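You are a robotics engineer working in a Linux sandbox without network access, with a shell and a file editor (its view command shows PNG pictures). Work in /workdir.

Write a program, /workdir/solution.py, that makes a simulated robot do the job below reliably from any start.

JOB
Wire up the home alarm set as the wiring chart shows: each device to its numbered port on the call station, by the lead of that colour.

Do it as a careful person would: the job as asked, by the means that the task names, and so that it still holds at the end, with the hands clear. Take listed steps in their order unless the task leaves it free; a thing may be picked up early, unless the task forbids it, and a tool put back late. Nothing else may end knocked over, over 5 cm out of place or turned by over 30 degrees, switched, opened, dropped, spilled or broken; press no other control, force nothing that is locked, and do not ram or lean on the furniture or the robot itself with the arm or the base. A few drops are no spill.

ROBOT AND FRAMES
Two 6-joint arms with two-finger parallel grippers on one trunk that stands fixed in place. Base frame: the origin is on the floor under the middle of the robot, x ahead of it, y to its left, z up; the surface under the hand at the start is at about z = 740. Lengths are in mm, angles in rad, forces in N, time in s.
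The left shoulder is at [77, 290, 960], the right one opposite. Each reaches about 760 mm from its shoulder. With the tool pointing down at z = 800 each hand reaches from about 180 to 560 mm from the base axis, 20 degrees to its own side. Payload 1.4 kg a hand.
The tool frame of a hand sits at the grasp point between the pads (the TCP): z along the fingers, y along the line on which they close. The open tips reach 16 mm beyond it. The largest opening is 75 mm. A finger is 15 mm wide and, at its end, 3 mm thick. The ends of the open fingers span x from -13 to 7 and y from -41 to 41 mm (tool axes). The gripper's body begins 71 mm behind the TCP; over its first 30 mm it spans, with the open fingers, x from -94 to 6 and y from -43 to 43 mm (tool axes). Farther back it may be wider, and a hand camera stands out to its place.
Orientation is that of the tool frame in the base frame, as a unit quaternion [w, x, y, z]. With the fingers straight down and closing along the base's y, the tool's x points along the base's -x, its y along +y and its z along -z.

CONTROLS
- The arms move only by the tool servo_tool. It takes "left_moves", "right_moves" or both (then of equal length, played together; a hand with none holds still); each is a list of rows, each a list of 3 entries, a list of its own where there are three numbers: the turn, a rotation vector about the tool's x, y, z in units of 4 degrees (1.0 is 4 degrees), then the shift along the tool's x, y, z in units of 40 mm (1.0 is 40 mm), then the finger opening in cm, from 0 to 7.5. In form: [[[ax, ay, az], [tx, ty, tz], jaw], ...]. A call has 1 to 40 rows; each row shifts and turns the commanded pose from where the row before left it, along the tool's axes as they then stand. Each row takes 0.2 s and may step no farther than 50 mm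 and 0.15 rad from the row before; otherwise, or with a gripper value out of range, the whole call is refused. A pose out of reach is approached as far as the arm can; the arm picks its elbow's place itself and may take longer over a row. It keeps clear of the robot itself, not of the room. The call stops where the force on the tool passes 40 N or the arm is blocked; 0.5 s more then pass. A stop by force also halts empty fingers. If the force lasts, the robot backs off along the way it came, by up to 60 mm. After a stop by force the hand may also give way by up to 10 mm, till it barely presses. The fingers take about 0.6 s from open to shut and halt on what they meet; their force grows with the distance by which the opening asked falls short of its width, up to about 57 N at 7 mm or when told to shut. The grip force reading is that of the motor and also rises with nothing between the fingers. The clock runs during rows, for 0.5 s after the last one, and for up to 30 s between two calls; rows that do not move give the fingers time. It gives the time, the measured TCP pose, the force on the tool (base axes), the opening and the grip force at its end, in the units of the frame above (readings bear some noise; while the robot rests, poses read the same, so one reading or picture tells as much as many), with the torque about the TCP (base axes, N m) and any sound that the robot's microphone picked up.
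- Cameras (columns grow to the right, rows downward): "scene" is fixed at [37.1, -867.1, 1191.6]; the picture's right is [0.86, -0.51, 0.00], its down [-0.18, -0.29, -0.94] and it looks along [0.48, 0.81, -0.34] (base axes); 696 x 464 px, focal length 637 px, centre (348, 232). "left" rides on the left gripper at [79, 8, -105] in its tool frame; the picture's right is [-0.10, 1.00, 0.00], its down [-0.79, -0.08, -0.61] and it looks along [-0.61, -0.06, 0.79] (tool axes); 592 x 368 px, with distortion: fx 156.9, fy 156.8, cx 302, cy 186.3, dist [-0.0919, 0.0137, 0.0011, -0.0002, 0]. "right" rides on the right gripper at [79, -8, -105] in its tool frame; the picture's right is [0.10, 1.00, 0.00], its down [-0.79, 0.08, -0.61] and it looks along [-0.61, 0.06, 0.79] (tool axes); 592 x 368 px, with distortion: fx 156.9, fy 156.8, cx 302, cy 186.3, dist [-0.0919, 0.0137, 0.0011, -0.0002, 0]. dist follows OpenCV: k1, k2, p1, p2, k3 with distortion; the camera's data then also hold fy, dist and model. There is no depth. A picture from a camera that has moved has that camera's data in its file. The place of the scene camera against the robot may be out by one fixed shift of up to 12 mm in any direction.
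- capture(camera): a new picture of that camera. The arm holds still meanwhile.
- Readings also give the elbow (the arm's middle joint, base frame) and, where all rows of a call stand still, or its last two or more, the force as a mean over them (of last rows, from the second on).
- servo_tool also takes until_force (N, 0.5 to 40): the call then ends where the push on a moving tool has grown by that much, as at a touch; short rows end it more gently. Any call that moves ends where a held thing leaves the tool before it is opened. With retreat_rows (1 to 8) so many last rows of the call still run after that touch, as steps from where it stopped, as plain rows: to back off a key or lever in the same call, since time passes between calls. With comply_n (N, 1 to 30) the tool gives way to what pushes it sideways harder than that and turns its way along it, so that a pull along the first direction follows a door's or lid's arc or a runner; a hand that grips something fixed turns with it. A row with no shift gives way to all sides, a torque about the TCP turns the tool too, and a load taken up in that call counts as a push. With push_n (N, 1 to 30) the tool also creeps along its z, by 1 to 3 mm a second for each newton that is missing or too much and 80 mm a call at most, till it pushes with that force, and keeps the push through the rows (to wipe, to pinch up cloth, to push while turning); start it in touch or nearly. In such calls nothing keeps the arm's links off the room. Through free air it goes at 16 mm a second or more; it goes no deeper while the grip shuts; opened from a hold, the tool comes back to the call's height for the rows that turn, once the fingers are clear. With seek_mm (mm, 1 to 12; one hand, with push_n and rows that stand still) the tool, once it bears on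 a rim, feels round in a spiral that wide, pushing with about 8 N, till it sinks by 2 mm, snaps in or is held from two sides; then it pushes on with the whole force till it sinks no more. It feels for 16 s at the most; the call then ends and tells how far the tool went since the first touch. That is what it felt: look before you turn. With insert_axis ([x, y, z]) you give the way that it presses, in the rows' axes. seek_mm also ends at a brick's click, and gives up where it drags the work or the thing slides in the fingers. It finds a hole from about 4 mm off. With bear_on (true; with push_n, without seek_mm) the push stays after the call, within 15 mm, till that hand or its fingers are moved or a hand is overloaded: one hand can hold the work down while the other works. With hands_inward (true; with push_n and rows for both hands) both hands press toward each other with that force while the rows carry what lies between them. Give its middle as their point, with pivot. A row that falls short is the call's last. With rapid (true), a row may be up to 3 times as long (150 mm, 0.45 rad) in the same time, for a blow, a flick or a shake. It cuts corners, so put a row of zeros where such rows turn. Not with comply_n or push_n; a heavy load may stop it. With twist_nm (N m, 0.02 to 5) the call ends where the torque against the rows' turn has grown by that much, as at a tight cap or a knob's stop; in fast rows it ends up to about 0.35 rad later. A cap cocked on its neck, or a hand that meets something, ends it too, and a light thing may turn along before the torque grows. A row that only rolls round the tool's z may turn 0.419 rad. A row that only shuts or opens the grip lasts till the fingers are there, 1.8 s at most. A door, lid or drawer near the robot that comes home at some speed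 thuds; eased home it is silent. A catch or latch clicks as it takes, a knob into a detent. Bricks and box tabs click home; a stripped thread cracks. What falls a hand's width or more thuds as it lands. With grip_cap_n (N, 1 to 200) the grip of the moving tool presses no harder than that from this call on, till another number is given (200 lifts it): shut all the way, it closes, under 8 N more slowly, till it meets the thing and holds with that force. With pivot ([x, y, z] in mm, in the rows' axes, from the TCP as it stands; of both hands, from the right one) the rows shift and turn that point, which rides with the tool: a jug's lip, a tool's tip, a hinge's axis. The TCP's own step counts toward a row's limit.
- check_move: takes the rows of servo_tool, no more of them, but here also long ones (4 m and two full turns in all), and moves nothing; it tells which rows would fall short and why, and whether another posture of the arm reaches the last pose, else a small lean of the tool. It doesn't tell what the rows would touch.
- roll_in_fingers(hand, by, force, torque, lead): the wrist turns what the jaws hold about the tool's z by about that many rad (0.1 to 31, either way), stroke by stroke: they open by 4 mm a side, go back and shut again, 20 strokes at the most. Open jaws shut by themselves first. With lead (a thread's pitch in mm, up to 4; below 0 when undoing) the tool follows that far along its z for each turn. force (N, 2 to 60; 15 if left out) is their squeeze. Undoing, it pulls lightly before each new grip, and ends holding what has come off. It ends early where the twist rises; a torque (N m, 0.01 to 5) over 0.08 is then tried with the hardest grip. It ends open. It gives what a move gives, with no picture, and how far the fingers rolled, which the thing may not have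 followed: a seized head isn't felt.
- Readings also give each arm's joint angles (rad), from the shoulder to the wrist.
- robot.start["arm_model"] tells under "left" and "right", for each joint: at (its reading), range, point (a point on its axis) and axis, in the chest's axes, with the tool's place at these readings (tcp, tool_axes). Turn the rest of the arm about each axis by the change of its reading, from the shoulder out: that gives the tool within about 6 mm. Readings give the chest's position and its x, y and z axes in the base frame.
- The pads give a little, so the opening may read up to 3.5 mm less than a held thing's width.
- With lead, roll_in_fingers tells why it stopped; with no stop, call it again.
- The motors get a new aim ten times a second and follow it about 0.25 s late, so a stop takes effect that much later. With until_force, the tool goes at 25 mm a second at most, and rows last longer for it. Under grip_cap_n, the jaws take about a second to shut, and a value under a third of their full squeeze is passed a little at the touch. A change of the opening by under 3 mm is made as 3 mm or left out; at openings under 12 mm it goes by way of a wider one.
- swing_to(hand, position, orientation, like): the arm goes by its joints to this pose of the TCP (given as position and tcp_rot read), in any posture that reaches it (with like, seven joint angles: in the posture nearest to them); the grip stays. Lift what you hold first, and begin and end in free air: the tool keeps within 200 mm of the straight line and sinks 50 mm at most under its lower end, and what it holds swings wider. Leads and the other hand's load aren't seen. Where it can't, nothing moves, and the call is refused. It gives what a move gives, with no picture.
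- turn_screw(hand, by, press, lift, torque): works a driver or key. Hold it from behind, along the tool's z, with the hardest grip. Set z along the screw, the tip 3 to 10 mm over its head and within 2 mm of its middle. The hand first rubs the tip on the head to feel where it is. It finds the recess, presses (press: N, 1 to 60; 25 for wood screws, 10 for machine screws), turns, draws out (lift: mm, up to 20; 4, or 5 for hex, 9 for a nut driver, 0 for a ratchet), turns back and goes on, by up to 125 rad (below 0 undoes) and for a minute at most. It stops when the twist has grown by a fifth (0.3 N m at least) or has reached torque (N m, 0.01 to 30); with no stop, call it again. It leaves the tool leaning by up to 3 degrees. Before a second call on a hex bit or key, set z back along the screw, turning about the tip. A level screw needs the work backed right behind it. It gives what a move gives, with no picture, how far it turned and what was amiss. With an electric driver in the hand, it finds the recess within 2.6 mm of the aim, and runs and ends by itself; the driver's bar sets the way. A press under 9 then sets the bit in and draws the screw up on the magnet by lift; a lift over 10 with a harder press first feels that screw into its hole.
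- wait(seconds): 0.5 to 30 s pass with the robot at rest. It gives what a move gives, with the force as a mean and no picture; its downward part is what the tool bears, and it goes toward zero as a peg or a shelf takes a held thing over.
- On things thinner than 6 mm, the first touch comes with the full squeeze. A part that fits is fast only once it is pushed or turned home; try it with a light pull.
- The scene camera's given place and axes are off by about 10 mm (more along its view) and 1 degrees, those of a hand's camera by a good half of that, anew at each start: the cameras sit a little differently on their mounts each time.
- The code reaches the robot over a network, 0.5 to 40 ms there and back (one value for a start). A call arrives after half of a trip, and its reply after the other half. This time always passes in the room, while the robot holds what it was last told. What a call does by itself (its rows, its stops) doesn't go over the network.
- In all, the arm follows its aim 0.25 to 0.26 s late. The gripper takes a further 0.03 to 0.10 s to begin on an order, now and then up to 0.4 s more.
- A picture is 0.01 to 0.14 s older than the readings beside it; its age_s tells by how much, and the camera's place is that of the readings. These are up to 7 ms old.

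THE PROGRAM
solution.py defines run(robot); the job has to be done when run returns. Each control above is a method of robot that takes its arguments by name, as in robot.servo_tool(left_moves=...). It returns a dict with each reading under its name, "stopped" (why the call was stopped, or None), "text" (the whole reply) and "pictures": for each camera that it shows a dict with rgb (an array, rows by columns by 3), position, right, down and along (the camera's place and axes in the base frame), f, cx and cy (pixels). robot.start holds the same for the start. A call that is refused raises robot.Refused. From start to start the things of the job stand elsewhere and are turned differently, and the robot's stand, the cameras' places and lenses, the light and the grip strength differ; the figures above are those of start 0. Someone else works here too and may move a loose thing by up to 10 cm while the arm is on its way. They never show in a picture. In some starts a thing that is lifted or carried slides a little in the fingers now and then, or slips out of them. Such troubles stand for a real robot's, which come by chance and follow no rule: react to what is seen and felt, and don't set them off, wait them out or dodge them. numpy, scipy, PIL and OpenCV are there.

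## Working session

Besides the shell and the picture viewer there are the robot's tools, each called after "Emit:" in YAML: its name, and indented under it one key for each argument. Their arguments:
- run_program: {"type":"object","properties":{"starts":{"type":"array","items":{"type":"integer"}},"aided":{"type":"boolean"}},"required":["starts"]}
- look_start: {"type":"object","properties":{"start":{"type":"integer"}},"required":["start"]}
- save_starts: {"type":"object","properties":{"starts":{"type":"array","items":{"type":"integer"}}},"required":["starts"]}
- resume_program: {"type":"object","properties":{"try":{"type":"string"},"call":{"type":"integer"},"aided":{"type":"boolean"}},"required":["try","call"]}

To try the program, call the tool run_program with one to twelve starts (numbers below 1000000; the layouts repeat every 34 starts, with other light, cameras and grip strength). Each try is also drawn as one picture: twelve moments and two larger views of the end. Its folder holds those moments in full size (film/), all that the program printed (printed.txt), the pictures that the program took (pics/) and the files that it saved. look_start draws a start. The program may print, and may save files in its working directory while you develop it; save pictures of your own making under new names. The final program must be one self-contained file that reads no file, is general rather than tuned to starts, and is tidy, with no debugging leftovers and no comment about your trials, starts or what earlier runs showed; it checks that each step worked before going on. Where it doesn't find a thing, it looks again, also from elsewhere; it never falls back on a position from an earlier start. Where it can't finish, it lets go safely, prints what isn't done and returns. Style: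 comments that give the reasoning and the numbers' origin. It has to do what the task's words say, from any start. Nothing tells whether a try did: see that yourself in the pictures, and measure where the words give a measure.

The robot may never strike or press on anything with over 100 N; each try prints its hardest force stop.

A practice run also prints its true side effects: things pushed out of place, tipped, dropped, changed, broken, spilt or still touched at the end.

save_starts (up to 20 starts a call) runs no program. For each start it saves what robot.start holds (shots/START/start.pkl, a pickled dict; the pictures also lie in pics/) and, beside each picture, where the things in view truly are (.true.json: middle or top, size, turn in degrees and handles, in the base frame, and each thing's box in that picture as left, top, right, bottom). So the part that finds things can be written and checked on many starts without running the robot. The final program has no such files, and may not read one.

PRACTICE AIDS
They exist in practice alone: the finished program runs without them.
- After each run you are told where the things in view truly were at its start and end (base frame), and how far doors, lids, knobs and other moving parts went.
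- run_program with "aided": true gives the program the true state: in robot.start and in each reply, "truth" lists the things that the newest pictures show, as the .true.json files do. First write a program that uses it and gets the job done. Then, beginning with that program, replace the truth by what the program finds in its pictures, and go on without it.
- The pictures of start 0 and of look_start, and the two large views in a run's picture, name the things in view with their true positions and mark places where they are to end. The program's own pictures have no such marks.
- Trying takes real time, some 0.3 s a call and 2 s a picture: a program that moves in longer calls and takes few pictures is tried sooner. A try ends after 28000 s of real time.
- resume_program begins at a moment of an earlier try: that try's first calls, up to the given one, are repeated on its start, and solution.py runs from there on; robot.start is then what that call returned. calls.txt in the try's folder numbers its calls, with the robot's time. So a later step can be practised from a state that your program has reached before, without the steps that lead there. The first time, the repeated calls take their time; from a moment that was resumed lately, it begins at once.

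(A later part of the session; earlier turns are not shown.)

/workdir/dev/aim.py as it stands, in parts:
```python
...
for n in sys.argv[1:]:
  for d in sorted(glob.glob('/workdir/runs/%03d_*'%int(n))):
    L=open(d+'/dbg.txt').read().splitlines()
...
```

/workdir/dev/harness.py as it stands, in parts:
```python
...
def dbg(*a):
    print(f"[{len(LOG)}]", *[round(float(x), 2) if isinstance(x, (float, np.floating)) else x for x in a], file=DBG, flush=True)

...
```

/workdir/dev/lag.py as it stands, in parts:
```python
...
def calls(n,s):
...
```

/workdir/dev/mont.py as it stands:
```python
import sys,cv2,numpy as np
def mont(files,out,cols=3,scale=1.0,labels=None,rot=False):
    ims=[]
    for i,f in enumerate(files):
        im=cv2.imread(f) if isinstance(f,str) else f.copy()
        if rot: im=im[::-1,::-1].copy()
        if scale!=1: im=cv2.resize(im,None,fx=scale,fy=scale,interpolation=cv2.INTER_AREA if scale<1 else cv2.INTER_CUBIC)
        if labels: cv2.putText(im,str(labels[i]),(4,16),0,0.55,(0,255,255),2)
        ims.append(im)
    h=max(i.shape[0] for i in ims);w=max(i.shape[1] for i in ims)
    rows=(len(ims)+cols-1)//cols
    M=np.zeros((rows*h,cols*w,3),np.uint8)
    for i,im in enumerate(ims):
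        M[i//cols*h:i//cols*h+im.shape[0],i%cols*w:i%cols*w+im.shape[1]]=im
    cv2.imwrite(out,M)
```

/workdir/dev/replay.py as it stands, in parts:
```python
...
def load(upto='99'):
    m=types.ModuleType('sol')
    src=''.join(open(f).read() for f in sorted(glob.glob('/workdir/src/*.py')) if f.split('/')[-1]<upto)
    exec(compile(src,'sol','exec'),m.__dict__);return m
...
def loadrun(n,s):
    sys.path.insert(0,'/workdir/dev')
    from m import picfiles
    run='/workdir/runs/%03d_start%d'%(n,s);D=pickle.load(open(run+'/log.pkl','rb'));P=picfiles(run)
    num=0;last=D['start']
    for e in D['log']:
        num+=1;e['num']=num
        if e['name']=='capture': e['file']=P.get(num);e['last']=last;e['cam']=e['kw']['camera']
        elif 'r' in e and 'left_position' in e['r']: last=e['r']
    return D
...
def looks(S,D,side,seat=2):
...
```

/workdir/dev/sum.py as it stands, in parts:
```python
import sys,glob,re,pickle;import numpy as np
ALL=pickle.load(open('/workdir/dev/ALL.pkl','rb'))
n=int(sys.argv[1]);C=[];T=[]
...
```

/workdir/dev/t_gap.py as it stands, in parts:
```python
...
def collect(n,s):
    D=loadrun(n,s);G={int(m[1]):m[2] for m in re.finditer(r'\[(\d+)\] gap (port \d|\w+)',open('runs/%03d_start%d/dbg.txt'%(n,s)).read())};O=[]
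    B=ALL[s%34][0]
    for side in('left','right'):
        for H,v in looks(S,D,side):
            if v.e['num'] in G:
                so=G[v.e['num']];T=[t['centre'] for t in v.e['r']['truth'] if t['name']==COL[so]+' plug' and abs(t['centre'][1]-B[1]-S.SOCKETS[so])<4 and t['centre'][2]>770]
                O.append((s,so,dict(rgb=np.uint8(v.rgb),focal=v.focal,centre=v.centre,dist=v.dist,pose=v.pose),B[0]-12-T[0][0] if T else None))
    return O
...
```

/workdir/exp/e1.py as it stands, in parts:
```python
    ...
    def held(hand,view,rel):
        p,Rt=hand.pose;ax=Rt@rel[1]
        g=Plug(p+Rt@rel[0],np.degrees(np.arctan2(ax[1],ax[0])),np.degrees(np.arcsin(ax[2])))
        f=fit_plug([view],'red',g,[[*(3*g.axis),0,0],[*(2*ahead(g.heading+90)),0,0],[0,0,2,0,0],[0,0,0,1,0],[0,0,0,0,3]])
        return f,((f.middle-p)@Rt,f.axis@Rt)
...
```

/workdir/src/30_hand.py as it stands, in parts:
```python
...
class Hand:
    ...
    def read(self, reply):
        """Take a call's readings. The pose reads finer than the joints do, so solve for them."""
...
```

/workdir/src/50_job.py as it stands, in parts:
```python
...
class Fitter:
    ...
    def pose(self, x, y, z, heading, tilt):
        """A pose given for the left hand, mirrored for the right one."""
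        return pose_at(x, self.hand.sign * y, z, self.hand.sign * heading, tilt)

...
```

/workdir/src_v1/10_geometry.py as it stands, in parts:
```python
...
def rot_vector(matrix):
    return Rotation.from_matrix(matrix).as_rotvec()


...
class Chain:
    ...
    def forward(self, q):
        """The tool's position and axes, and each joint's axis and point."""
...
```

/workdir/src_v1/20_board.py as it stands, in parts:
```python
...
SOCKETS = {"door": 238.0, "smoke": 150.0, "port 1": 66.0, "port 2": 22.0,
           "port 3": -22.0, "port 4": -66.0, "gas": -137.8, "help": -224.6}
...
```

```bash
cd /workdir; cat > dev/t_close.py <<'E'
import sys,re;sys.path.insert(0,'dev')
from replay import *
S=load('45');np.set_printoptions(precision=1)
for a in sys.argv[1:]:
    n,s=map(int,a.split(':'));D=loadrun(n,s);L=open('runs/%03d_start%d/dbg.txt'%(n,s)).read().splitlines()
    C={int(l[1:l.index(']')]):(l,L[i+1]) for i,l in enumerate(L) if ' closed ' in l}
    for side in('left','right'):
        for H,v in looks(S,D,side):
            k=v.e['num']
            if k+3 in C:
                p0=H.pose[0];q=H.q;o=[]
                for j in (1,2,3):
                    H.read(D['log'][k+j-1]['r']);o.append((H.pose[0]-np.r_[p0[:2],0],H.force[2]))
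                tool=H.pose[1];H.q=q
                print(s,k,len(v.marks),'z0 %.1f'%p0[2],*['%s %4.1f'%(str(p[[0,2]]),f) for p,f in o],'w',H.width,'tilt %.0f'%np.degrees(np.arccos(-tool[2,2])),C[k+3][1].split('held')[-1][:24] if 'held' in C[k+3][1] else 'cord')
E
python dev/t_close.py 17:19 17:10 16:8
```

```text
19 15 13 z0 23.5 [ 7.5 18.1]  2.6 [ 9.4 19.3] -2.6 [ 9.5 19.4]  0.0 w 10.1 tilt 46  [  6.5   0.  -13.3] -0.
19 46 3 z0 24.7 [ 0.5 17. ]  5.6 [ 0.  17.4] -3.5 [-1.1 17.3]  0.0 w 10.5 tilt 45  [ 15.3  -0.  -10.8] 0.0
19 75 3 z0 28.2 [-2.9 18.7]  5.4 [-2.8 19.2]  1.3 [-2.8 19.4]  0.3 w 0.8 tilt 24 cord
19 90 4 z0 24.1 [ 6.7 19.3]  3.7 [ 7.1 21.1] -3.8 [ 7.  21.3]  0.5 w 10.1 tilt 45  [ 10.5   0.  -15.5] -0.
19 135 0 z0 27.1 [-1.5 17.7]  4.0 [-1.7 18.1] -0.3 [-2. 18.]  0.1 w 2.0 tilt 10 cord
19 364 5 z0 30.5 [-0.4 17.4]  6.4 [-0.5 17.9] -0.3 [-0.7 17.8]  0.2 w 2.3 tilt 10 cord
19 387 0 z0 23.6 [ 1.4 16.4]  3.7 [ 1.3 16.8] -1.7 [ 0.5 16.6]  0.1 w 10.1 tilt 45  [ 16.8   0.  -10.5] 0.0
19 158 8 z0 27.0 [13.  18.3]  3.1 [13.8 22.6] -4.0 [13.6 22.6] -0.2 w 10.5 tilt 46  [  4.5  -0.  -16.8] -0.
19 185 0 z0 27.0 [-1.1 18. ]  6.1 [-2.9 18.4] -4.7 [-4.6 18.9] -0.2 w 10.5 tilt 45  [ 12.7   0.  -12.8] -0.
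19 214 0 z0 29.1 [-2.4 18.1]  4.4 [-2.4 18.7]  1.6 [-2.8 18.6]  0.1 w 2.3 tilt 10 cord
19 230 8 z0 26.4 [-2.4 18.2]  9.2 [-3.3 18.8] -2.4 [-4.2 18.8]  0.9 w 2.7 tilt 9 cord
19 248 10 z0 27.9 [-0.6 17.9]  4.8 [-0.7 18.3] -2.9 [-4.2 18.3] -0.6 w 2.3 tilt 9 cord
19 265 4 z0 26.1 [ 8.8 19.2]  3.8 [11.7 23. ] -3.7 [11.2 23.2] -0.3 w 10.1 tilt 45  [  6.9  -0.  -17. ] -0.
19 306 0 z0 25.2 [10.5 21. ]  3.3 [11.2 22.7] -4.6 [11.5 23.1] -0.7 w 10.1 tilt 46  [  6.9  -0.  -17.1] -0.
10 17 15 z0 28.5 [-0.4 17.9]  5.4 [-0.4 18.3] -0.2 [-1.4 18.3]  0.6 w 2.3 tilt 10 cord
10 33 11 z0 24.1 [ 7.5 19.8]  3.1 [ 8.  20.3] -3.6 [ 8.1 20.7]  0.2 w 10.3 tilt 45  [  8.1  -0.  -14.3] -0.
10 62 0 z0 25.8 [-0.3 17.1]  8.5 [-0.4 17.6] -2.8 [-0.  17.8]  0.0 w 10.3 tilt 44  [ 16.1  -0.  -11.7] 0.5
10 93 4 z0 28.1 [-0.3 19. ]  4.1 [-0.3 19.5]  1.6 [-0.4 19.5] -0.3 w 2.7 tilt 10 cord
10 109 4 z0 28.9 [-1.1 16.9]  5.0 [-1.1 17.3]  0.2 [-3.7 17.3] -0.6 w 2.7 tilt 10 cord
10 127 7 z0 28.9 [-0.  17.4]  6.1 [-0.  17.8]  0.6 [-0.5 17.8] -0.2 w 2.7 tilt 10 cord
10 145 4 z0 24.4 [ 1.8 16.7]  2.7 [ 0.8 17.1] -4.1 [ 0.3 17.1]  0.5 w 10.3 tilt 45  [ 15.   -0.  -10.6] -0.
10 172 0 z0 23.9 [ 9.9 18.9]  3.3 [11.1 19.7] -4.6 [11.2 19.8]  0.3 w 10.3 tilt 45  [  7.9   0.  -13.8] -0.
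10 244 6 z0 28.9 [ 0.1 18.5]  5.7 [-0.6 19.2]  0.9 [-4.6 19.4] -0.3 w 3.4 tilt 10 cord
10 261 0 z0 26.9 [ 3.  18.1]  1.9 [ 1.3 18.3] -2.5 [ 0.4 18.2]  0.6 w 0.8 tilt 10 cord
10 281 0 z0 26.9 [ 1.8 17.5]  3.5 [ 3.2 19.2] -4.3 [ 3.3 19.2] -0.6 w 10.6 tilt 45  [ 15.6   0.  -13.2] -0.
10 317 12 z0 30.1 [-2.6 17.6]  6.2 [-2.7 18.8]  3.0 [-3.6 18.6]  1.6 w 2.3 tilt 9 cord
10 334 10 z0 23.9 [ 8.2 16.9]  8.4 [ 8.4 18.5] -4.4 [ 8.3 18.5]  1.0 w 10.3 tilt 45  [ 13.5  -0.  -11.6] 0.1
10 361 0 z0 26.5 [ 0.4 17.4]  5.2 [ 0.9 18.8] -2.1 [ 1.4 18.8]  0.2 w 10.6 tilt 45  [ 14.7  -0.  -12.7] 0.1
10 390 0 z0 32.1 [-3.4 17.4]  3.2 [-2.6 18.9]  0.4 [-2.3 19. ]  0.0 w 1.1 tilt 25 cord
10 405 8 z0 28.1 [-4.8 17.2]  6.2 [-4.5 19. ]  0.5 [-5.8 19. ] -0.8 w 2.7 tilt 10 cord
10 422 3 z0 28.4 [-1.2 16.7]  6.1 [-0.8 18.3] -2.0 [-0.9 18.2] -0.1 w 10.6 tilt 45  [ 13.4   0.  -11.8] -0.
10 449 0 z0 26.6 [-0.4 17.3]  3.0 [ 0.3 18.3] -0.9 [ 0.6 18.4]  0.0 w 10.3 tilt 45  [ 11.1   0.  -12.5] -0.
8 17 11 z0 30.1 [ 0.1 17.8]  3.7 [ 0.1 18.2] -1.6 [ 0.7 18.4] -0.6 w 2.3 tilt 10 cord
8 32 15 z0 28.0 [-1. 17.]  8.2 [-0.5 19.2] -4.3 [-0.7 19. ]  0.6 w 10.3 tilt 45  [ 15.5  -0.  -12.7] 0.3
8 59 3 z0 28.9 [-1.8 17.6]  5.8 [-2.5 17.6] -2.3 [-3.5 17.7] -0.8 w 10.4 tilt 45  [ 15.   -0.  -11.6] -0.
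8 88 0 z0 31.0 [ 2.2 18.9]  2.1 [ 2.3 19.9] -0.3 [ 2.4 20. ] -0.3 w 2.3 tilt 11 cord
8 104 5 z0 29.0 [-1.9 17. ]  4.0 [-2.6 17.2] -3.3 [-4.  17.2] -0.2 w 10.4 tilt 45  [ 16.   -0.  -11.2] -0.
8 131 0 z0 28.2 [-0.2 17.1]  5.0 [-0.4 17.3] -3.1 [-1.9 17.3] -0.4 w 10.3 tilt 45  [ 14.1  -0.  -11.4] -0.
8 167 0 z0 27.8 [-0.4 16.9]  4.8 [-0.6 17.4]  3.5 [-1.  17.2]  1.4 w 1.1 tilt 25 cord
8 184 10 z0 28.3 [-2.4 16.7]  6.3 [-4.6 17.4] -3.0 [-5.5 17.6]  0.2 w 10.3 tilt 45  [ 17.6   0.  -11.4] -0.
8 211 0 z0 28.1 [ 0.5 16.7]  2.2 [ 0.4 17.4] -2.3 [-0.9 17.4]  0.2 w 10.4 tilt 46  [ 14.4  -0.  -11.5] -0.
8 240 0 z0 29.0 [-0.6 16.8]  4.5 [-0.4 17.7]  1.0 [-0.6 17.7]  1.1 w 2.7 tilt 11 cord
8 255 4 z0 29.0 [-2.9 16.7]  8.6 [-4.5 18.1] -3.4 [-5.1 17.9] -0.3 w 10.4 tilt 44  [ 18.1   0.  -11.1] 0.9
8 282 0 z0 28.5 [-2.2 16.9]  5.2 [-2.1 17.8] -3.5 [-3.6 17.8]  0.7 w 10.4 tilt 45  [ 12.6   0.  -11.8] -0.
```

```bash
cd /workdir; python dev/lag.py 17 19 155 162; python dev/lag.py 17 19 12 18;python dev/lag.py 17 10 169 175; python dev/lag.py 17 19 303 309;  grep -h closed runs/017_start19/dbg.txt | head -9
```

```text
155 move 12 lag    7  -14   15  -33   15    9 | moved  272 -502  817 -953  502  524 | last   82  -44  133 -187  155  103 | q   30   -9  258    4  205   58 []
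157 move 11 lag   -7   33    1  -34    6    6 | moved  -14  425  119 -541    9    1 | last    0   93    9 -100   -0    0 | q   29   33  270  -50  206   58 []
159 move  6 lag   -1   29  -14  -32  -20  -13 | moved   -9   78  -32  -73  -11  -13 | last   -1   37   -7  -35   -5   -4 | q   28   41  267  -58  204   57 []
160 move  3 lag    1   -2  -15    1  -12  -13 | moved   -9  -23   -2   23   -2   -2 | last   -8  -55   -3   56    7   -2 | q   27   39  267  -55  204   57 []
161 move  5 lag   -0   -2  -16    2  -12  -11 | moved    1   -0    1   -1    0   -1 | last    0    0    0    0    0    0 | q   27   39  267  -55  204   57 []
 12 move 11 lag   11  -18   16  -29   23   10 | moved  260 -353  682 -1072  263  208 | last   70  -23  138 -274   94   29 | q   33    6  245  -10  185   28 []
 14 move 11 lag  -10   14   12  -25  -17  -12 | moved   -9  383   97 -487  -17  -37 | last   -0   79    6  -84   -1    0 | q   32   44  255  -58  184   24 []
 16 move  5 lag   -4   14  -18  -12   -8   15 | moved  -12   45   -8  -65  -19    7 | last   -4   30  -22  -34   -7   15 | q   30   49  254  -65  182   25 []
 17 move  3 lag   -8  -23   -9   16  -14    9 | moved   -0   -2   -7    8    1    6 | last   -5  -39    2   35   -6    0 | q   30   49  253  -64  182   26 []
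 18 move  5 lag   -8  -23   -9   15  -14    5 | moved   -0   -0   -0    1   -0    4 | last    0    0    0    0    0    0 | q   30   49  253  -64  182   26 []
169 move 14 lag   -6  -15   14  -29   21   15 | moved -150 -401  724 -1082  273  391 | last  -14  -19  106 -206   65   63 | q  -25    4  247   -9  182   34 []
171 move 11 lag   -6   15    8  -21   -9   -8 | moved  -18  384  108 -489   -9  -23 | last   -0   79    7  -85   -0    0 | q  -27   42  258  -58  181   32 []
173 move  5 lag    6   17  -15  -19   10   10 | moved    6   48  -16  -58    3   18 | last   12   34  -16  -37   15    6 | q  -26   47  256  -64  182   34 []
174 move  3 lag    7  -21   -9    7    8    9 | moved    1   -3   -8   17    0    6 | last    3  -42   -2   43   -2    5 | q  -26   47  255  -62  182   34 []
175 move  5 lag    7  -21   -8    6    7    9 | moved    0   -0   -0    1    0    0 | last    0    0    0    0    0    0 | q  -26   47  255  -62  182   34 []
303 move 13 lag    3  -21   15  -22   26   19 | moved  -67 -382  690 -1024  377  377 | last    9  -22  111 -211   92   61 | q   -3    5  246   -5  191   42 []
305 move 11 lag   -6   16    9  -20   16   12 | moved   -6  377  104 -472   15    6 | last   -0   79    7  -85   -1   -0 | q   -4   42  256  -52  193   43 []
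307 move  5 lag    8   25  -11  -22  -10   -9 | moved    5   45  -19  -54   -4  -12 | last    9   36  -18  -38  -16  -13 | q   -3   47  254  -57  193   42 []
308 move  3 lag    8  -18  -12   10  -14  -11 | moved    1   -7   -5   14    1   -4 | last    0  -50   -6   46   -4   -6 | q   -3   46  254  -56  193   41 []
309 move  5 lag    8  -16  -11    8  -10   -8 | moved   -0   -2   -1    2   -4   -4 | last    0    0    0    0    0    0 | q   -3   46  254  -56  192   41 []
[18] closed 10.1 [ 6.1 -1.4 19.4] [-0.6 -0.6  0. ]
[49] closed 10.5 [-3.7  1.8 17.3] [ 2.3 -1.6  0. ]
[78] closed 0.8 [-2.7 -2.2 19.4] [0.9 1.6 0.3]
[93] closed 10.1 [ 3.6 -3.2 21.3] [ 1.2 -0.6  0.5]
[138] closed 2.0 [-0.9 -0.8 18. ] [3.5 0.3 0.1]
[161] closed 10.5 [ 7.3 -2.6 22.6] [-0.4 -0.1 -0.2]
[188] closed 10.5 [-5.2 -3.2 18.9] [ 2.6  2.8 -0.2]
[217] closed 2.3 [-1.5 -0.2 18.6] [-0.9  0.3  0.1]
[233] closed 2.7 [-2.7  0.8 18.8] [3.4 0.  0.9]
```

```bash
cd /workdir; cat dev/plot.py | head -20; python dev/lagfit.py 17:19 17:10 17:21 17:17 16:8 16:2
```

```text
import cv2,numpy as np
COL=[(255,0,0),(0,0,255),(0,160,0),(0,160,200),(200,0,200),(200,160,0),(0,0,0),(120,120,120)]
def scatter(series,xr,yr,w=250,h=300,xs=1,ys=10,title=''):
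    im=np.full((h,w,3),255,np.uint8)
    px=lambda x,y:(int((x-xr[0])/(xr[1]-xr[0])*w),int(h-(y-yr[0])/(yr[1]-yr[0])*h))
    for x in np.arange(np.ceil(xr[0]/xs)*xs,xr[1],xs): cv2.line(im,px(x,yr[0]),px(x,yr[1]),(220,220,220));cv2.putText(im,'%g'%x,(px(x,0)[0],h-3),0,.33,(0,0,0))
    for y in np.arange(np.ceil(yr[0]/ys)*ys,yr[1],ys): cv2.line(im,px(xr[0],y),px(xr[1],y),(220,220,220) if y else (100,100,100));cv2.putText(im,'%g'%y,(1,px(0,y)[1]),0,.33,(0,0,0))
    for k,(X,Y) in enumerate(series):
        for x,y in zip(X,Y): cv2.circle(im,px(x,y),2,COL[k%8],-1)
    cv2.putText(im,title,(40,14),0,.45,(0,0,0));im[:,0]=0;im[0]=0
    return im
```

View /workdir/view/m.png

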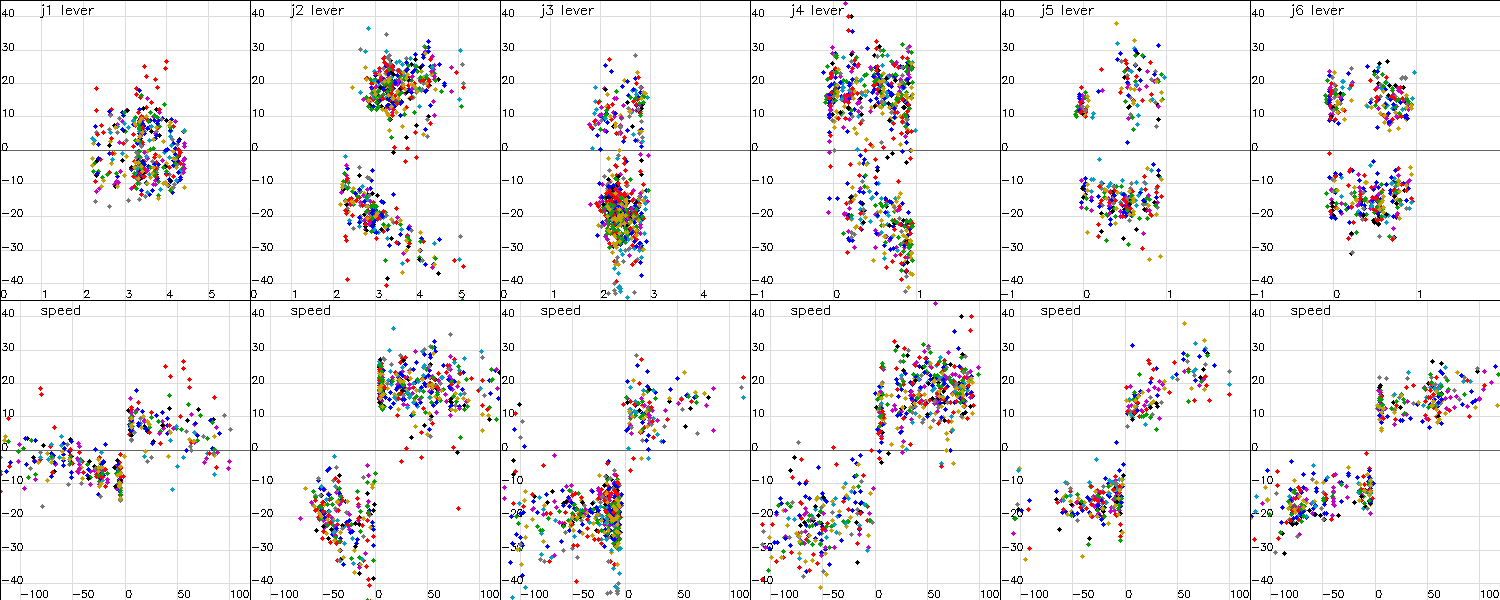

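```bash
cd /workdir; python dev/m.py 6 c 17:17 119 127 17:21 134 142 17:10 185 158 17:20 73 106 192 281 340 461 17:19 278 292 17:4 419 427 195 203
```

```text
(no output)
```

View /workdir/view/m.png

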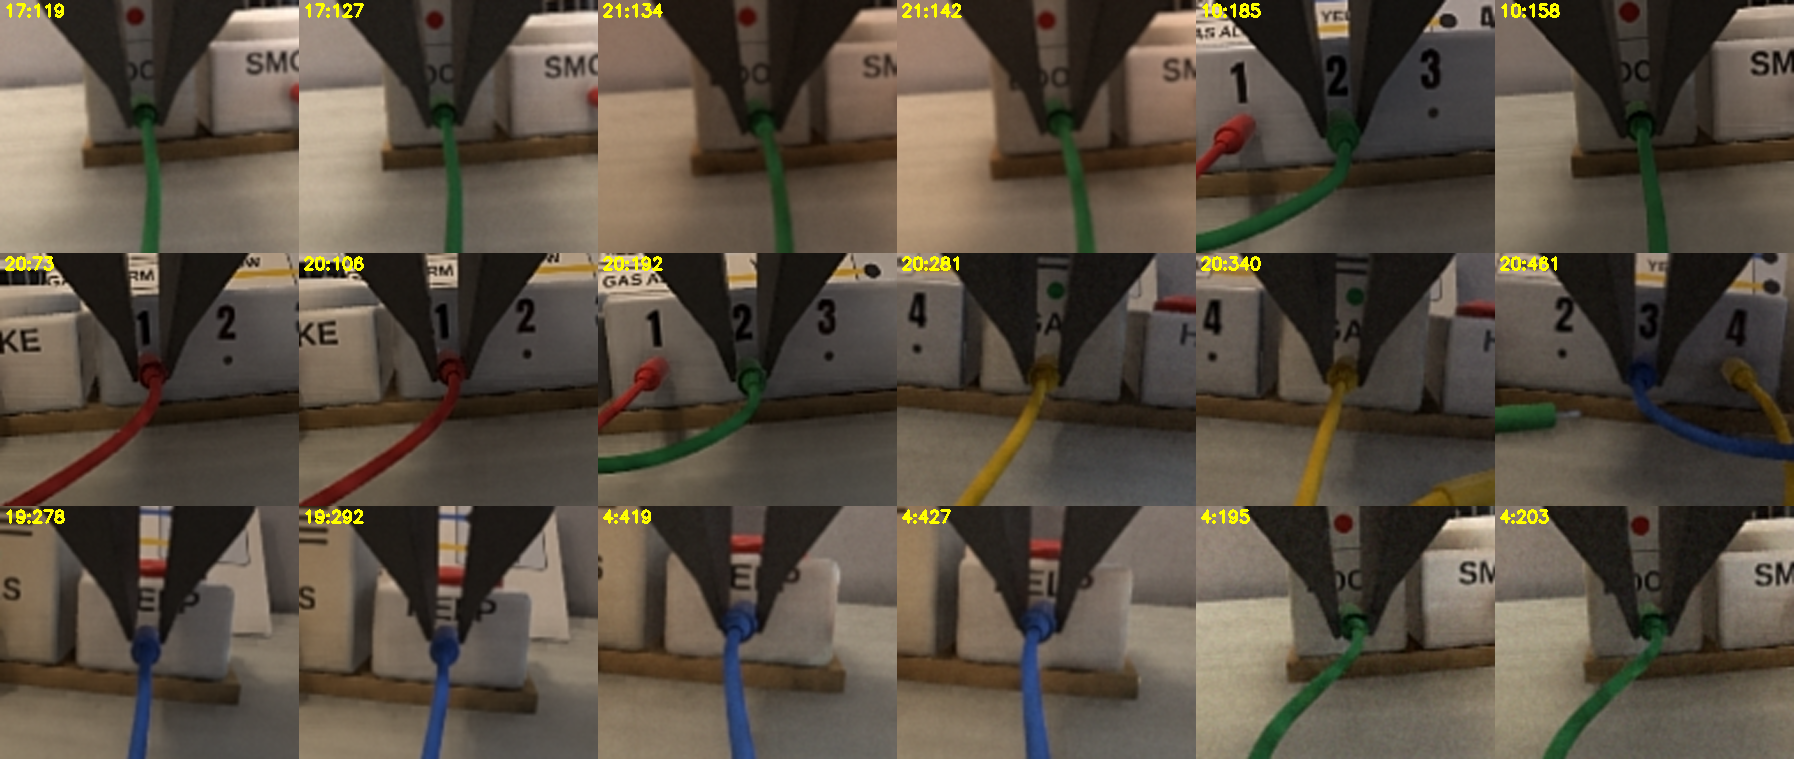

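```bash
cd /workdir; cat > dev/t_aim.py <<'E'
import sys,re,glob;sys.path.insert(0,'dev')
from replay import *
S=load('45');ALL=pickle.load(open('dev/ALL.pkl','rb'));R=[]
vec=lambda x:np.array(x[x.index('[',2)+1:x.index(']',6)].split(),float)
for n in sys.argv[1:]:
  for d in sorted(glob.glob('runs/%03d_*'%int(n))):
    s=int(d.split('start')[1]);D=pickle.load(open(d+'/log.pkl','rb'));L=open(d+'/dbg.txt').read().splitlines();B=ALL[s%34][0]
    for i,l in enumerate(L):
        if ' held [' in l: held=vec(l)
        if 'AIMED' in l:
            k=int(l[1:l.index(']')]);sock=l.split('AIMED')[1].split('[')[0].strip();e=vec(l)
            Q=[x for x in L[i+1:i+14] if '!' not in x];out='MISS' if 'MISS' in Q[2] else 'snap' if Q[2].endswith('True') else 'nosnap'
            T=[t for t in D['log'][k-1]['r'].get('truth') or [] if t['name'].endswith('plug')]
            so=np.array([B[0],B[1]+S.SOCKETS[sock],774])
            T=[t for t in T if np.linalg.norm(t['centre']-so-[-30,0,0])<20]
            if not T: print(s,k,'no truth',out);continue
            t=T[0]
            if not R: print(t)
            R.append(1);print('%2d %3d %-6s %-6s'%(s,k,sock,out),'est %5.1f %4.1f %4.1f'%tuple(e),'| true %3.0f %3.0f %3.0f'%tuple(t['centre']-so+[26,0,0]),'yaw %3.0f'%(t['yaw']+90),'tilt',t['tilt'],'z',np.array(t['foot_top_z'])-774,'held %4.1f %4.1f'%(held[0],held[2]))
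E
python dev/t_aim.py 17
```

```text
{'name': 'red plug', 'centre': [445.0, 200.0, 776.0], 'size': [12.0, 12.0, 52.0], 'yaw': -90.0, 'tilt': 90, 'foot_top_z': [770.0, 782.0]}
10  48 smoke  snap   est  -3.4 -0.0  1.7 | true  -4   0   2 yaw   0 tilt 90 z [-4.  8.] held  8.1 -14.3
10  77 port 1 snap   est  -4.3  0.6  1.2 | true  -6   1   2 yaw   0 tilt 90 z [-4.  9.] held 16.1 -11.7
10 158 door   snap   est  -5.7 -0.2  1.2 | true  -5   0   1 yaw   0 tilt 90 z [-5.  7.] held 15.0 -10.6
10 185 port 2 MISS   est  -2.7  0.6  1.4 | true  -4   1   2 yaw   0 tilt 91 z [-4.  9.] held  7.9 -13.8
10 199 port 2 nosnap est  -5.5  3.3  1.5 | true  -6   3   3 yaw   0 tilt 90 z [-4.  9.] held  7.9 -13.8
10 294 port 2 snap   est  -3.8  0.7  3.0 | true  -7   0   4 yaw   1 tilt 91 z [-5. 13.] held 15.6 -13.2
10 347 gas    snap   est  -4.7 -0.2  2.1 | true  -5  -0   3 yaw   0 tilt 89 z [-4.  9.] held 13.5 -11.6
10 374 port 4 snap   est  -4.2  0.5  2.3 | true  -5   1   4 yaw   0 tilt 90 z [-3. 11.] held 14.7 -12.7
10 435 help   snap   est  -4.5 -1.1  1.9 | true  -5  -1   2 yaw   0 tilt 90 z [-4.  9.] held 13.4 -11.8
10 462 port 3 snap   est  -4.3  0.5  2.8 | true  -3   0   4 yaw   0 tilt 90 z [-3. 10.] held 11.1 -12.5
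17  30 smoke  snap   est  -4.1 -0.9  2.7 | true  -3  -1   3 yaw  -1 tilt 90 z [-4.  9.] held 10.9 -11.2
17  74 port 1 snap   est  -5.0  0.6  1.6 | true  -4   0   3 yaw   0 tilt 92 z [-4. 10.] held 12.8 -11.2
17 119 door   MISS   est  -3.4 -0.0  1.8 | true  -2   0   2 yaw   0 tilt 89 z [-4.  9.] held 15.6 -11.3
17 127 door   snap   est  -3.7 -0.4  3.8 | true  -3   0   4 yaw   0 tilt 89 z [-2. 11.] held 15.6 -11.3
17 154 port 2 nosnap est  -3.1 -0.9  2.5 | true  -3  -1   3 yaw   0 tilt 90 z [-4.  9.] held 16.7 -11.3
17 196 gas    snap   est  -5.2  0.0  0.8 | true  -5  -0   1 yaw   0 tilt 90 z [-5.  7.] held 14.1 -12.2
17 229 port 4 snap   est  -7.6 -2.5 -1.9 | true  -9  -3  -1 yaw   1 tilt 90 z [-7.  6.] held 12.1 -12.4
17 313 help   snap   est  -3.7 -0.6  2.3 | true  -5  -1   2 yaw   0 tilt 90 z [-4.  9.] held 18.9 -11.8
17 342 port 3 snap   est  -3.4  0.3  2.0 | true  -5   0   3 yaw   0 tilt 91 z [-5. 10.] held  7.9 -13.2
19  32 smoke  snap   est  -3.0  0.9  1.7 | true  -3   1   2 yaw   0 tilt 90 z [-4.  9.] held  6.5 -13.3
19  59 port 1 snap   est  -2.6  0.9  1.2 | true  -3   1   1 yaw  -1 tilt 90 z [-6.  8.] held 15.3 -10.8
19 109 door   snap   est  -0.6 -0.7  4.8 | true  -1   0   5 yaw  -3 tilt 91 z [-2. 11.] held 10.5 -15.5
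19 171 gas    snap   est  -3.4  0.1  2.1 | true  -3  -0   3 yaw   1 tilt 90 z [-4. 10.] held  4.5 -16.8
19 198 port 4 snap   est  -5.5  0.3  1.4 | true  -6   0   3 yaw  -1 tilt 91 z [-5. 10.] held 12.7 -12.8
19 278 help   MISS   est  -4.4  0.8  2.5 | true  -4   1   3 yaw   5 tilt 89 z [-4.  9.] held  6.9 -17.0
19 292 help   snap   est  -1.7  0.3  6.6 | true  -1  -0   7 yaw   4 tilt 90 z [ 0. 13.] held  6.9 -17.0
19 319 port 3 nosnap est  -3.6 -0.2  1.5 | true  -5   0   2 yaw   0 tilt 91 z [-5.  9.] held  6.9 -17.1
19 406 port 2 nosnap est  -2.6 -0.8  2.4 | true  -5  -1   2 yaw   0 tilt 91 z [-4.  9.] held 16.8 -10.5
20  46 smoke  snap   est  -3.6  0.5  1.3 | true  -3   1   1 yaw   0 tilt 90 z [-5.  8.] held 13.9 -10.8
20  73 port 1 nosnap est  -3.4 -0.0  2.5 | true  -6   0   4 yaw   0 tilt 90 z [-2. 11.] held 14.6 -14.0
20 106 port 1 snap   est  -3.9 -0.2  2.6 | true  -4   0   2 yaw   0 tilt 90 z [-4.  9.] held 13.0 -10.5
20 159 door   snap   est  -2.7 -0.0  2.2 | true  -2   0   3 yaw   0 tilt 92 z [-4. 10.] held 12.5 -10.9
20 192 port 2 nosnap est  -3.9 -0.0 -0.5 | true  -6   0   0 yaw   0 tilt 90 z [-6.  7.] held  8.2 -13.5
20 281 gas    MISS   est  -7.7  0.4 -0.4 | true  -8  -0   0 yaw   0 tilt 90 z [-6.  7.] held 11.5 -11.9
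20 289 gas    MISS   est  -3.7  0.7  4.9 | true  -4   1   6 yaw   0 tilt 90 z [ 0. 12.] held 11.5 -11.9
20 301 gas    MISS   est  -4.6 -0.1 -1.3 | true  -5  -0   0 yaw   1 tilt 89 z [-7.  6.] held 11.5 -11.9
20 340 gas    snap   est  -4.7  1.1  2.8 | true  -4   1   3 yaw   0 tilt 89 z [-4. 10.] held 10.2 -12.3
20 384 port 4 snap   est  -3.4 -0.9  1.7 | true  -4  -1   2 yaw   0 tilt 89 z [-5.  9.] held 13.4 -12.4
20 428 help   snap   est  -4.7  0.8  1.5 | true  -5   1   2 yaw   0 tilt 89 z [-5.  9.] held 16.4 -11.6
20 461 port 3 MISS   est  -5.3 -1.2  0.1 | true  -6  -1   1 yaw   0 tilt 91 z [-5.  8.] held 13.4 -12.1
20 471 port 3 MISS   est  -3.5 -0.0  4.4 | true  -4   0   6 yaw   0 tilt 92 z [-1. 13.] held 13.4 -12.1
20 481 port 3 snap   est  -2.9  1.1 -0.9 | true  -4   1   0 yaw   0 tilt 91 z [-7.  7.] held 13.4 -12.1
21  50 smoke  snap   est  -3.2 -0.3  1.9 | true  -3   0   2 yaw   0 tilt 90 z [-4.  8.] held 16.1 -11.3
21  79 port 1 snap   est  -3.1 -0.9  2.6 | true  -2  -1   3 yaw   1 tilt 90 z [-4. 10.] held 13.1 -11.4
21 134 door   MISS   est  -4.2  0.2  2.6 | true  -4   0   3 yaw   0 tilt 90 z [-3.  9.] held 15.8 -11.1
21 142 door   snap   est  -2.7 -0.8  4.5 | true  -3   0   5 yaw   0 tilt 90 z [-2. 11.] held 15.8 -11.1
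21 171 port 2 snap   est  -3.6 -1.1  2.1 | true  -4  -1   3 yaw   0 tilt 90 z [-4. 10.] held 10.7 -11.7
21 207 gas    snap   est  -3.0  0.2  1.9 | true  -2  -0   2 yaw  -1 tilt 89 z [-4.  9.] held 11.2 -13.3
21 234 port 4 snap   est  -5.1 -0.0  1.0 | true  -4   0   2 yaw   0 tilt 91 z [-5.  9.] held 14.1 -12.2
21 279 help   snap   est  -4.4  0.0  2.5 | true  -4  -0   3 yaw   1 tilt 90 z [-4. 10.] held 15.1 -11.8
21 306 port 3 snap   est  -4.6 -0.9  1.7 | true  -5  -1   2 yaw   0 tilt 90 z [-4.  9.] held 10.1 -12.7
 4  86 smoke  snap   est  -4.8 -1.1  1.3 | true  -2  -1   1 yaw  -1 tilt 90 z [-6.  8.] held  8.7 -13.2
 4 113 port 1 snap   est  -4.7  1.0  1.0 | true  -5   1   1 yaw   0 tilt 90 z [-5.  8.] held 12.8 -11.7
 4 195 door   MISS   est  -3.3  0.9  2.8 | true  -3   1   3 yaw   0 tilt 90 z [-3. 10.] held 16.5 -11.4
 4 203 door   nosnap est  -5.0 -0.7  3.8 | true  -5   0   4 yaw   0 tilt 90 z [-2. 10.] held 16.5 -11.4
 4 278 port 2 snap   est  -1.5  0.4  2.9 | true  -3   0   2 yaw   0 tilt 91 z [-5. 10.] held 16.8 -10.8
 4 314 gas    snap   est  -2.8 -0.7  1.9 | true  -2  -1   2 yaw   0 tilt 90 z [-5.  8.] held  5.5 -12.3
 4 341 port 4 snap   est  -4.3 -0.8  1.6 | true  -3  -1   2 yaw   0 tilt 91 z [-4.  9.] held  6.6 -13.0
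 4 419 help   MISS   est  -5.2  0.6  2.3 | true  -3   1   4 yaw   1 tilt 91 z [-3. 11.] held  6.8 -13.3
 4 427 help   snap   est  -2.6 -0.9  5.1 | true  -2  -2   6 yaw   0 tilt 91 z [ 0. 13.] held  6.8 -13.3
 4 454 port 3 snap   est  -4.5 -0.8  1.6 | true  -6  -1   2 yaw   0 tilt 90 z [-5.  9.] held 15.5 -11.7
```

```bash
cd /workdir; cat > dev/t_block.py <<'E'
import sys,re,glob;sys.path.insert(0,'dev')
from lag import *
np.set_printoptions(precision=0)
for a in sys.argv[1:]:
    n,s=map(int,a.split(':'));D=pickle.load(open('runs/%03d_start%d/log.pkl'%(n,s),'rb'))
    for c in sorted(calls(n,s),key=lambda c:c['k']):
        if c['kind']=='swing' or c['k']>470:continue
        kw=D['log'][c['k']-1]['kw'];C=c['cmd'];st=c['r']['stopped'];row=int(re.search(r'row (\d+)',st).group(1)) if st else len(C)-1
        H=c['H'];p,R=H.chain.forward(C[row])[:2];p1,R1=H.chain.forward(c['q'] if not st else c['q0'])[:2]
        if np.linalg.norm(p-p1)>25 and (st or np.abs(C[row]-c['q']).max()>0.1):
            print(s,c['k'],'push%d'%kw['push_n'] if 'push_n' in kw else 'plain','row',row,'/',len(C)-1,'STOP' if st else '    ','dp %.0f dr %.2f'%(np.linalg.norm(p-p1),np.linalg.norm(S.rot_vector(R.T@R1))),1000*(C[row]-(c['q0'] if st else c['q'])),'F',c['force'],c['r'].get('heard',''),'t %.1f'%(c['r']['time']-[e for e in D['log'][:c['k']-1] if 'time' in e.get('r',{})][-1]['r']['time']))
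E
python dev/t_block.py 17:21 17:17 | cut -c1-130;  python dev/t_block.py 17:4 | sed -n 1,22p | cut -c1-130
```

```text
21 52 plain row 12 / 12      dp 93 dr 0.32 [ -25.  -10.  -69. -226.   67.   -5.] F [-13.   3.  -0.]  t 2.9
21 53 push22 row 13 / 13      dp 163 dr 0.57 [ -34.  -54.  -85. -411.  120.   -5.] F [-30.   3.   4.] snap t 3.2
21 81 plain row 12 / 12      dp 83 dr 0.28 [ -34.  -10.  -67. -178.   98.   -3.] F [-11.   2.  -3.]  t 2.9
21 82 push22 row 13 / 13      dp 148 dr 0.54 [ -56.  -43.  -69. -380.  172.    1.] F [-29.   5.   3.] snap t 3.1
21 136 plain row 12 / 12 STOP dp 108 dr 0.35 [ -14.  -12.  -85. -254.   35.   -2.] F [-1. -0.  1.]  t 3.4
21 144 plain row 12 / 12      dp 100 dr 0.33 [ -11.  -13.  -77. -236.   26.   -3.] F [-12.   2.  -2.]  t 2.9
21 145 push22 row 13 / 13 STOP dp 184 dr 0.61 [ -21.  -30. -138. -438.   54.   -6.] F [-1. -1.  0.] snap t 3.6
21 173 plain row 12 / 12      dp 82 dr 0.29 [ -44.  -10.  -53. -194.   99.   -8.] F [-11.   1.  -3.]  t 3.0
21 174 push22 row 13 / 13      dp 140 dr 0.53 [ -62.  -50.  -44. -373.  189.    1.] F [-28.   5.   3.] snap t 3.1
21 209 plain row 12 / 12      dp 89 dr 0.29 [ -27.  -15.  -71. -194.   67.   -0.] F [-10.  -0.  -1.]  t 2.9
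21 210 push22 row 13 / 13      dp 159 dr 0.56 [ -41.  -48.  -89. -393.  123.    5.] F [-30.  -3.   6.] snap t 3.1
21 236 plain row 12 / 12      dp 81 dr 0.29 [ -33.  -13.  -52. -194.   97.   -3.] F [-10.   0.  -3.]  t 3.1
21 237 push22 row 13 / 13      dp 145 dr 0.53 [ -54.  -45.  -64. -375.  174.    3.] F [-29.  -4.   5.] snap t 3.1
21 281 plain row 12 / 12      dp 99 dr 0.33 [ -15.  -11.  -75. -238.   36.   -1.] F [-12.   1.  -2.]  t 2.9
21 282 push22 row 13 / 13 STOP dp 181 dr 0.61 [ -27.  -28. -135. -436.   69.   -1.] F [-1.  1.  1.] snap t 3.7
21 308 plain row 12 / 12      dp 80 dr 0.28 [ -41.   -7.  -58. -177.  114.    0.] F [-12.  -1.  -1.]  t 2.9
21 309 push22 row 13 / 13      dp 138 dr 0.52 [ -60.  -44.  -46. -368.  203.    3.] F [-28.  -6.   4.] snap t 3.1
17 32 plain row 12 / 12      dp 91 dr 0.31 [ -22.  -17.  -66. -216.   61.   -3.] F [-12.   2.  -1.]  t 3.0
17 33 push22 row 13 / 13      dp 163 dr 0.57 [ -36.  -52.  -85. -420.  106.   -6.] F [-30.   2.   7.] snap t 3.1
17 76 plain row 12 / 12      dp 83 dr 0.29 [ -32.  -18.  -54. -195.   96.   -6.] F [-11.   1.  -2.]  t 2.9
17 77 push22 row 13 / 13      dp 147 dr 0.54 [ -52.  -50.  -65. -380.  170.   -3.] F [-29.   4.   4.] snap t 3.2
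17 121 plain row 12 / 12      dp 107 dr 0.36 [  -9.   -9.  -81. -265.   29.   -3.] F [-16.   1.   2.]  t 2.9
17 129 plain row 12 / 12      dp 100 dr 0.33 [  -9.  -15.  -69. -248.   23.   -5.] F [-11.   1.   0.]  t 2.9
17 130 push22 row 13 / 13 STOP dp 184 dr 0.62 [ -19.  -33. -130. -454.   49.   -8.] F [-0. -0.  0.] snap t 3.6
17 156 plain row 12 / 12      dp 78 dr 0.28 [ -39.  -10.  -51. -186.  109.   -4.] F [-10.  -1.  -1.]  t 3.0
17 157 push22 row 13 / 13      dp 141 dr 0.54 [ -69.  -39.  -53. -383.  194.    0.] F [-28.   5.   3.]  t 3.1
17 159 push24 row 13 / 13      dp 155 dr 0.60 [ -73.  -58.  -39. -433.  214.    1.] F [-31.   4.   6.] snap t 3.1
17 198 plain row 12 / 12      dp 90 dr 0.31 [ -25.  -12.  -66. -224.   50.    0.] F [-7. -2. -1.]  t 3.0
17 199 push22 row 13 / 13      dp 156 dr 0.55 [ -32.  -55.  -88. -387.   98.    2.] F [-30.  -5.   7.] snap t 3.1
17 231 plain row 12 / 12      dp 83 dr 0.30 [ -35.   -9.  -52. -224.   82.   -5.] F [-12.  -1.  -1.]  t 2.9
17 232 push22 row 13 / 13      dp 141 dr 0.53 [ -44.  -57.  -50. -387.  152.   -2.] F [-30.  -6.   4.] snap t 3.2
17 315 plain row 12 / 12      dp 97 dr 0.33 [ -11.   -9.  -66. -255.   15.   -5.] F [-12.  -1.  -2.]  t 3.0
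17 316 push22 row 13 / 13 STOP dp 180 dr 0.61 [ -22.  -27. -126. -458.   40.   -7.] F [0. 1. 0.] snap t 3.6
17 344 plain row 12 / 12      dp 79 dr 0.28 [ -42.  -11.  -57. -183.   97.   -8.] F [-11.  -1.  -3.]  t 2.9
17 345 push22 row 13 / 13      dp 133 dr 0.51 [ -57.  -52.  -44. -360.  178.    2.] F [-29.  -6.   4.] snap t 3.2
4 88 plain row 12 / 12      dp 89 dr 0.31 [ -23.  -12.  -62. -219.   65.    3.] F [-11.   1.  -0.]  t 2.9
4 89 push22 row 13 / 13      dp 159 dr 0.56 [ -38.  -46.  -83. -412.  118.    3.] F [-30.   2.   6.] snap t 3.1
4 115 plain row 12 / 12      dp 80 dr 0.28 [ -31.  -13.  -57. -182.   95.   -1.] F [-9. -1. -3.]  t 3.0
4 116 push22 row 13 / 13      dp 142 dr 0.52 [ -51.  -44.  -64. -366.  174.    3.] F [-28.   4.   6.] snap t 3.1
4 197 plain row 12 / 12 STOP dp 103 dr 0.35 [ -12.   -5.  -78. -259.   43.   -1.] F [-2.  0.  1.]  t 3.4
4 205 plain row 12 / 12 STOP dp 103 dr 0.35 [ -13.   -2.  -71. -275.   33.    5.] F [ 1. -0.  1.]  t 3.5
4 206 push22 row 13 / 13 STOP dp 180 dr 0.60 [ -22.  -36. -128. -430.   59.    2.] F [-0. -0. -0.]  t 3.6
4 208 push24 row 12 / 13 STOP dp 200 dr 0.68 [ -25.  -56. -121. -500.   65.    1.] F [-1. -0.  1.]  t 2.8
4 210 push27 row 12 / 18 STOP dp 220 dr 0.75 [ -27.  -61. -135. -549.   73.    1.] F [-0. -1.  1.]  t 2.9
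4 220 push22 row 13 / 13      dp 172 dr 0.58 [ -21.  -42. -108. -430.   47.   -7.] F [-32.  -0.   8.]  t 3.2
4 222 push24 row 13 / 13 STOP dp 198 dr 0.67 [ -28.  -48. -124. -496.   55.  -10.] F [-0. -0. -0.]  t 3.6
4 224 push27 row 12 / 18 STOP dp 218 dr 0.74 [ -31.  -54. -136. -548.   65.   -5.] F [-0. -0.  0.]  t 2.9
4 234 push22 row 13 / 13      dp 171 dr 0.58 [ -18.  -40. -105. -435.   49.  -10.] F [-31.  -1.  11.]  t 3.1
4 236 push24 row 10 / 13 STOP dp 196 dr 0.67 [ -24.  -46. -122. -497.   59.  -12.] F [-1. -1.  0.]  t 2.4
4 238 push27 row 12 / 18 STOP dp 216 dr 0.74 [ -28.  -50. -135. -551.   68.  -10.] F [-0. -1.  0.]  t 2.9
4 248 push22 row 13 / 13      dp 170 dr 0.57 [ -18.  -34. -112. -426.   45.  -14.] F [-31.   0.   8.]  t 3.1
4 250 push24 row 9 / 13 STOP dp 195 dr 0.66 [ -24.  -38. -127. -496.   58.  -16.] F [-1. -1.  0.]  t 2.3
4 252 push27 row 12 / 18 STOP dp 215 dr 0.73 [ -28.  -45. -139. -547.   66.  -12.] F [-1. -1.  0.]  t 2.9
4 280 plain row 12 / 12      dp 76 dr 0.27 [ -43.   -7.  -48. -186.  104.   -4.] F [-10.  -1.  -2.]  t 3.0
4 281 push22 row 13 / 13      dp 133 dr 0.50 [ -60.  -38.  -52. -346.  198.    6.] F [-29.   4.   4.] snap t 3.1
4 316 plain row 12 / 12      dp 91 dr 0.30 [ -28.  -20.  -69. -202.   53.   -5.] F [-10.  -1.  -2.]  t 2.9
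4 317 push22 row 13 / 13      dp 161 dr 0.56 [ -42.  -54.  -91. -398.  104.   -5.] F [-30.  -3.   5.] snap t 3.1
```

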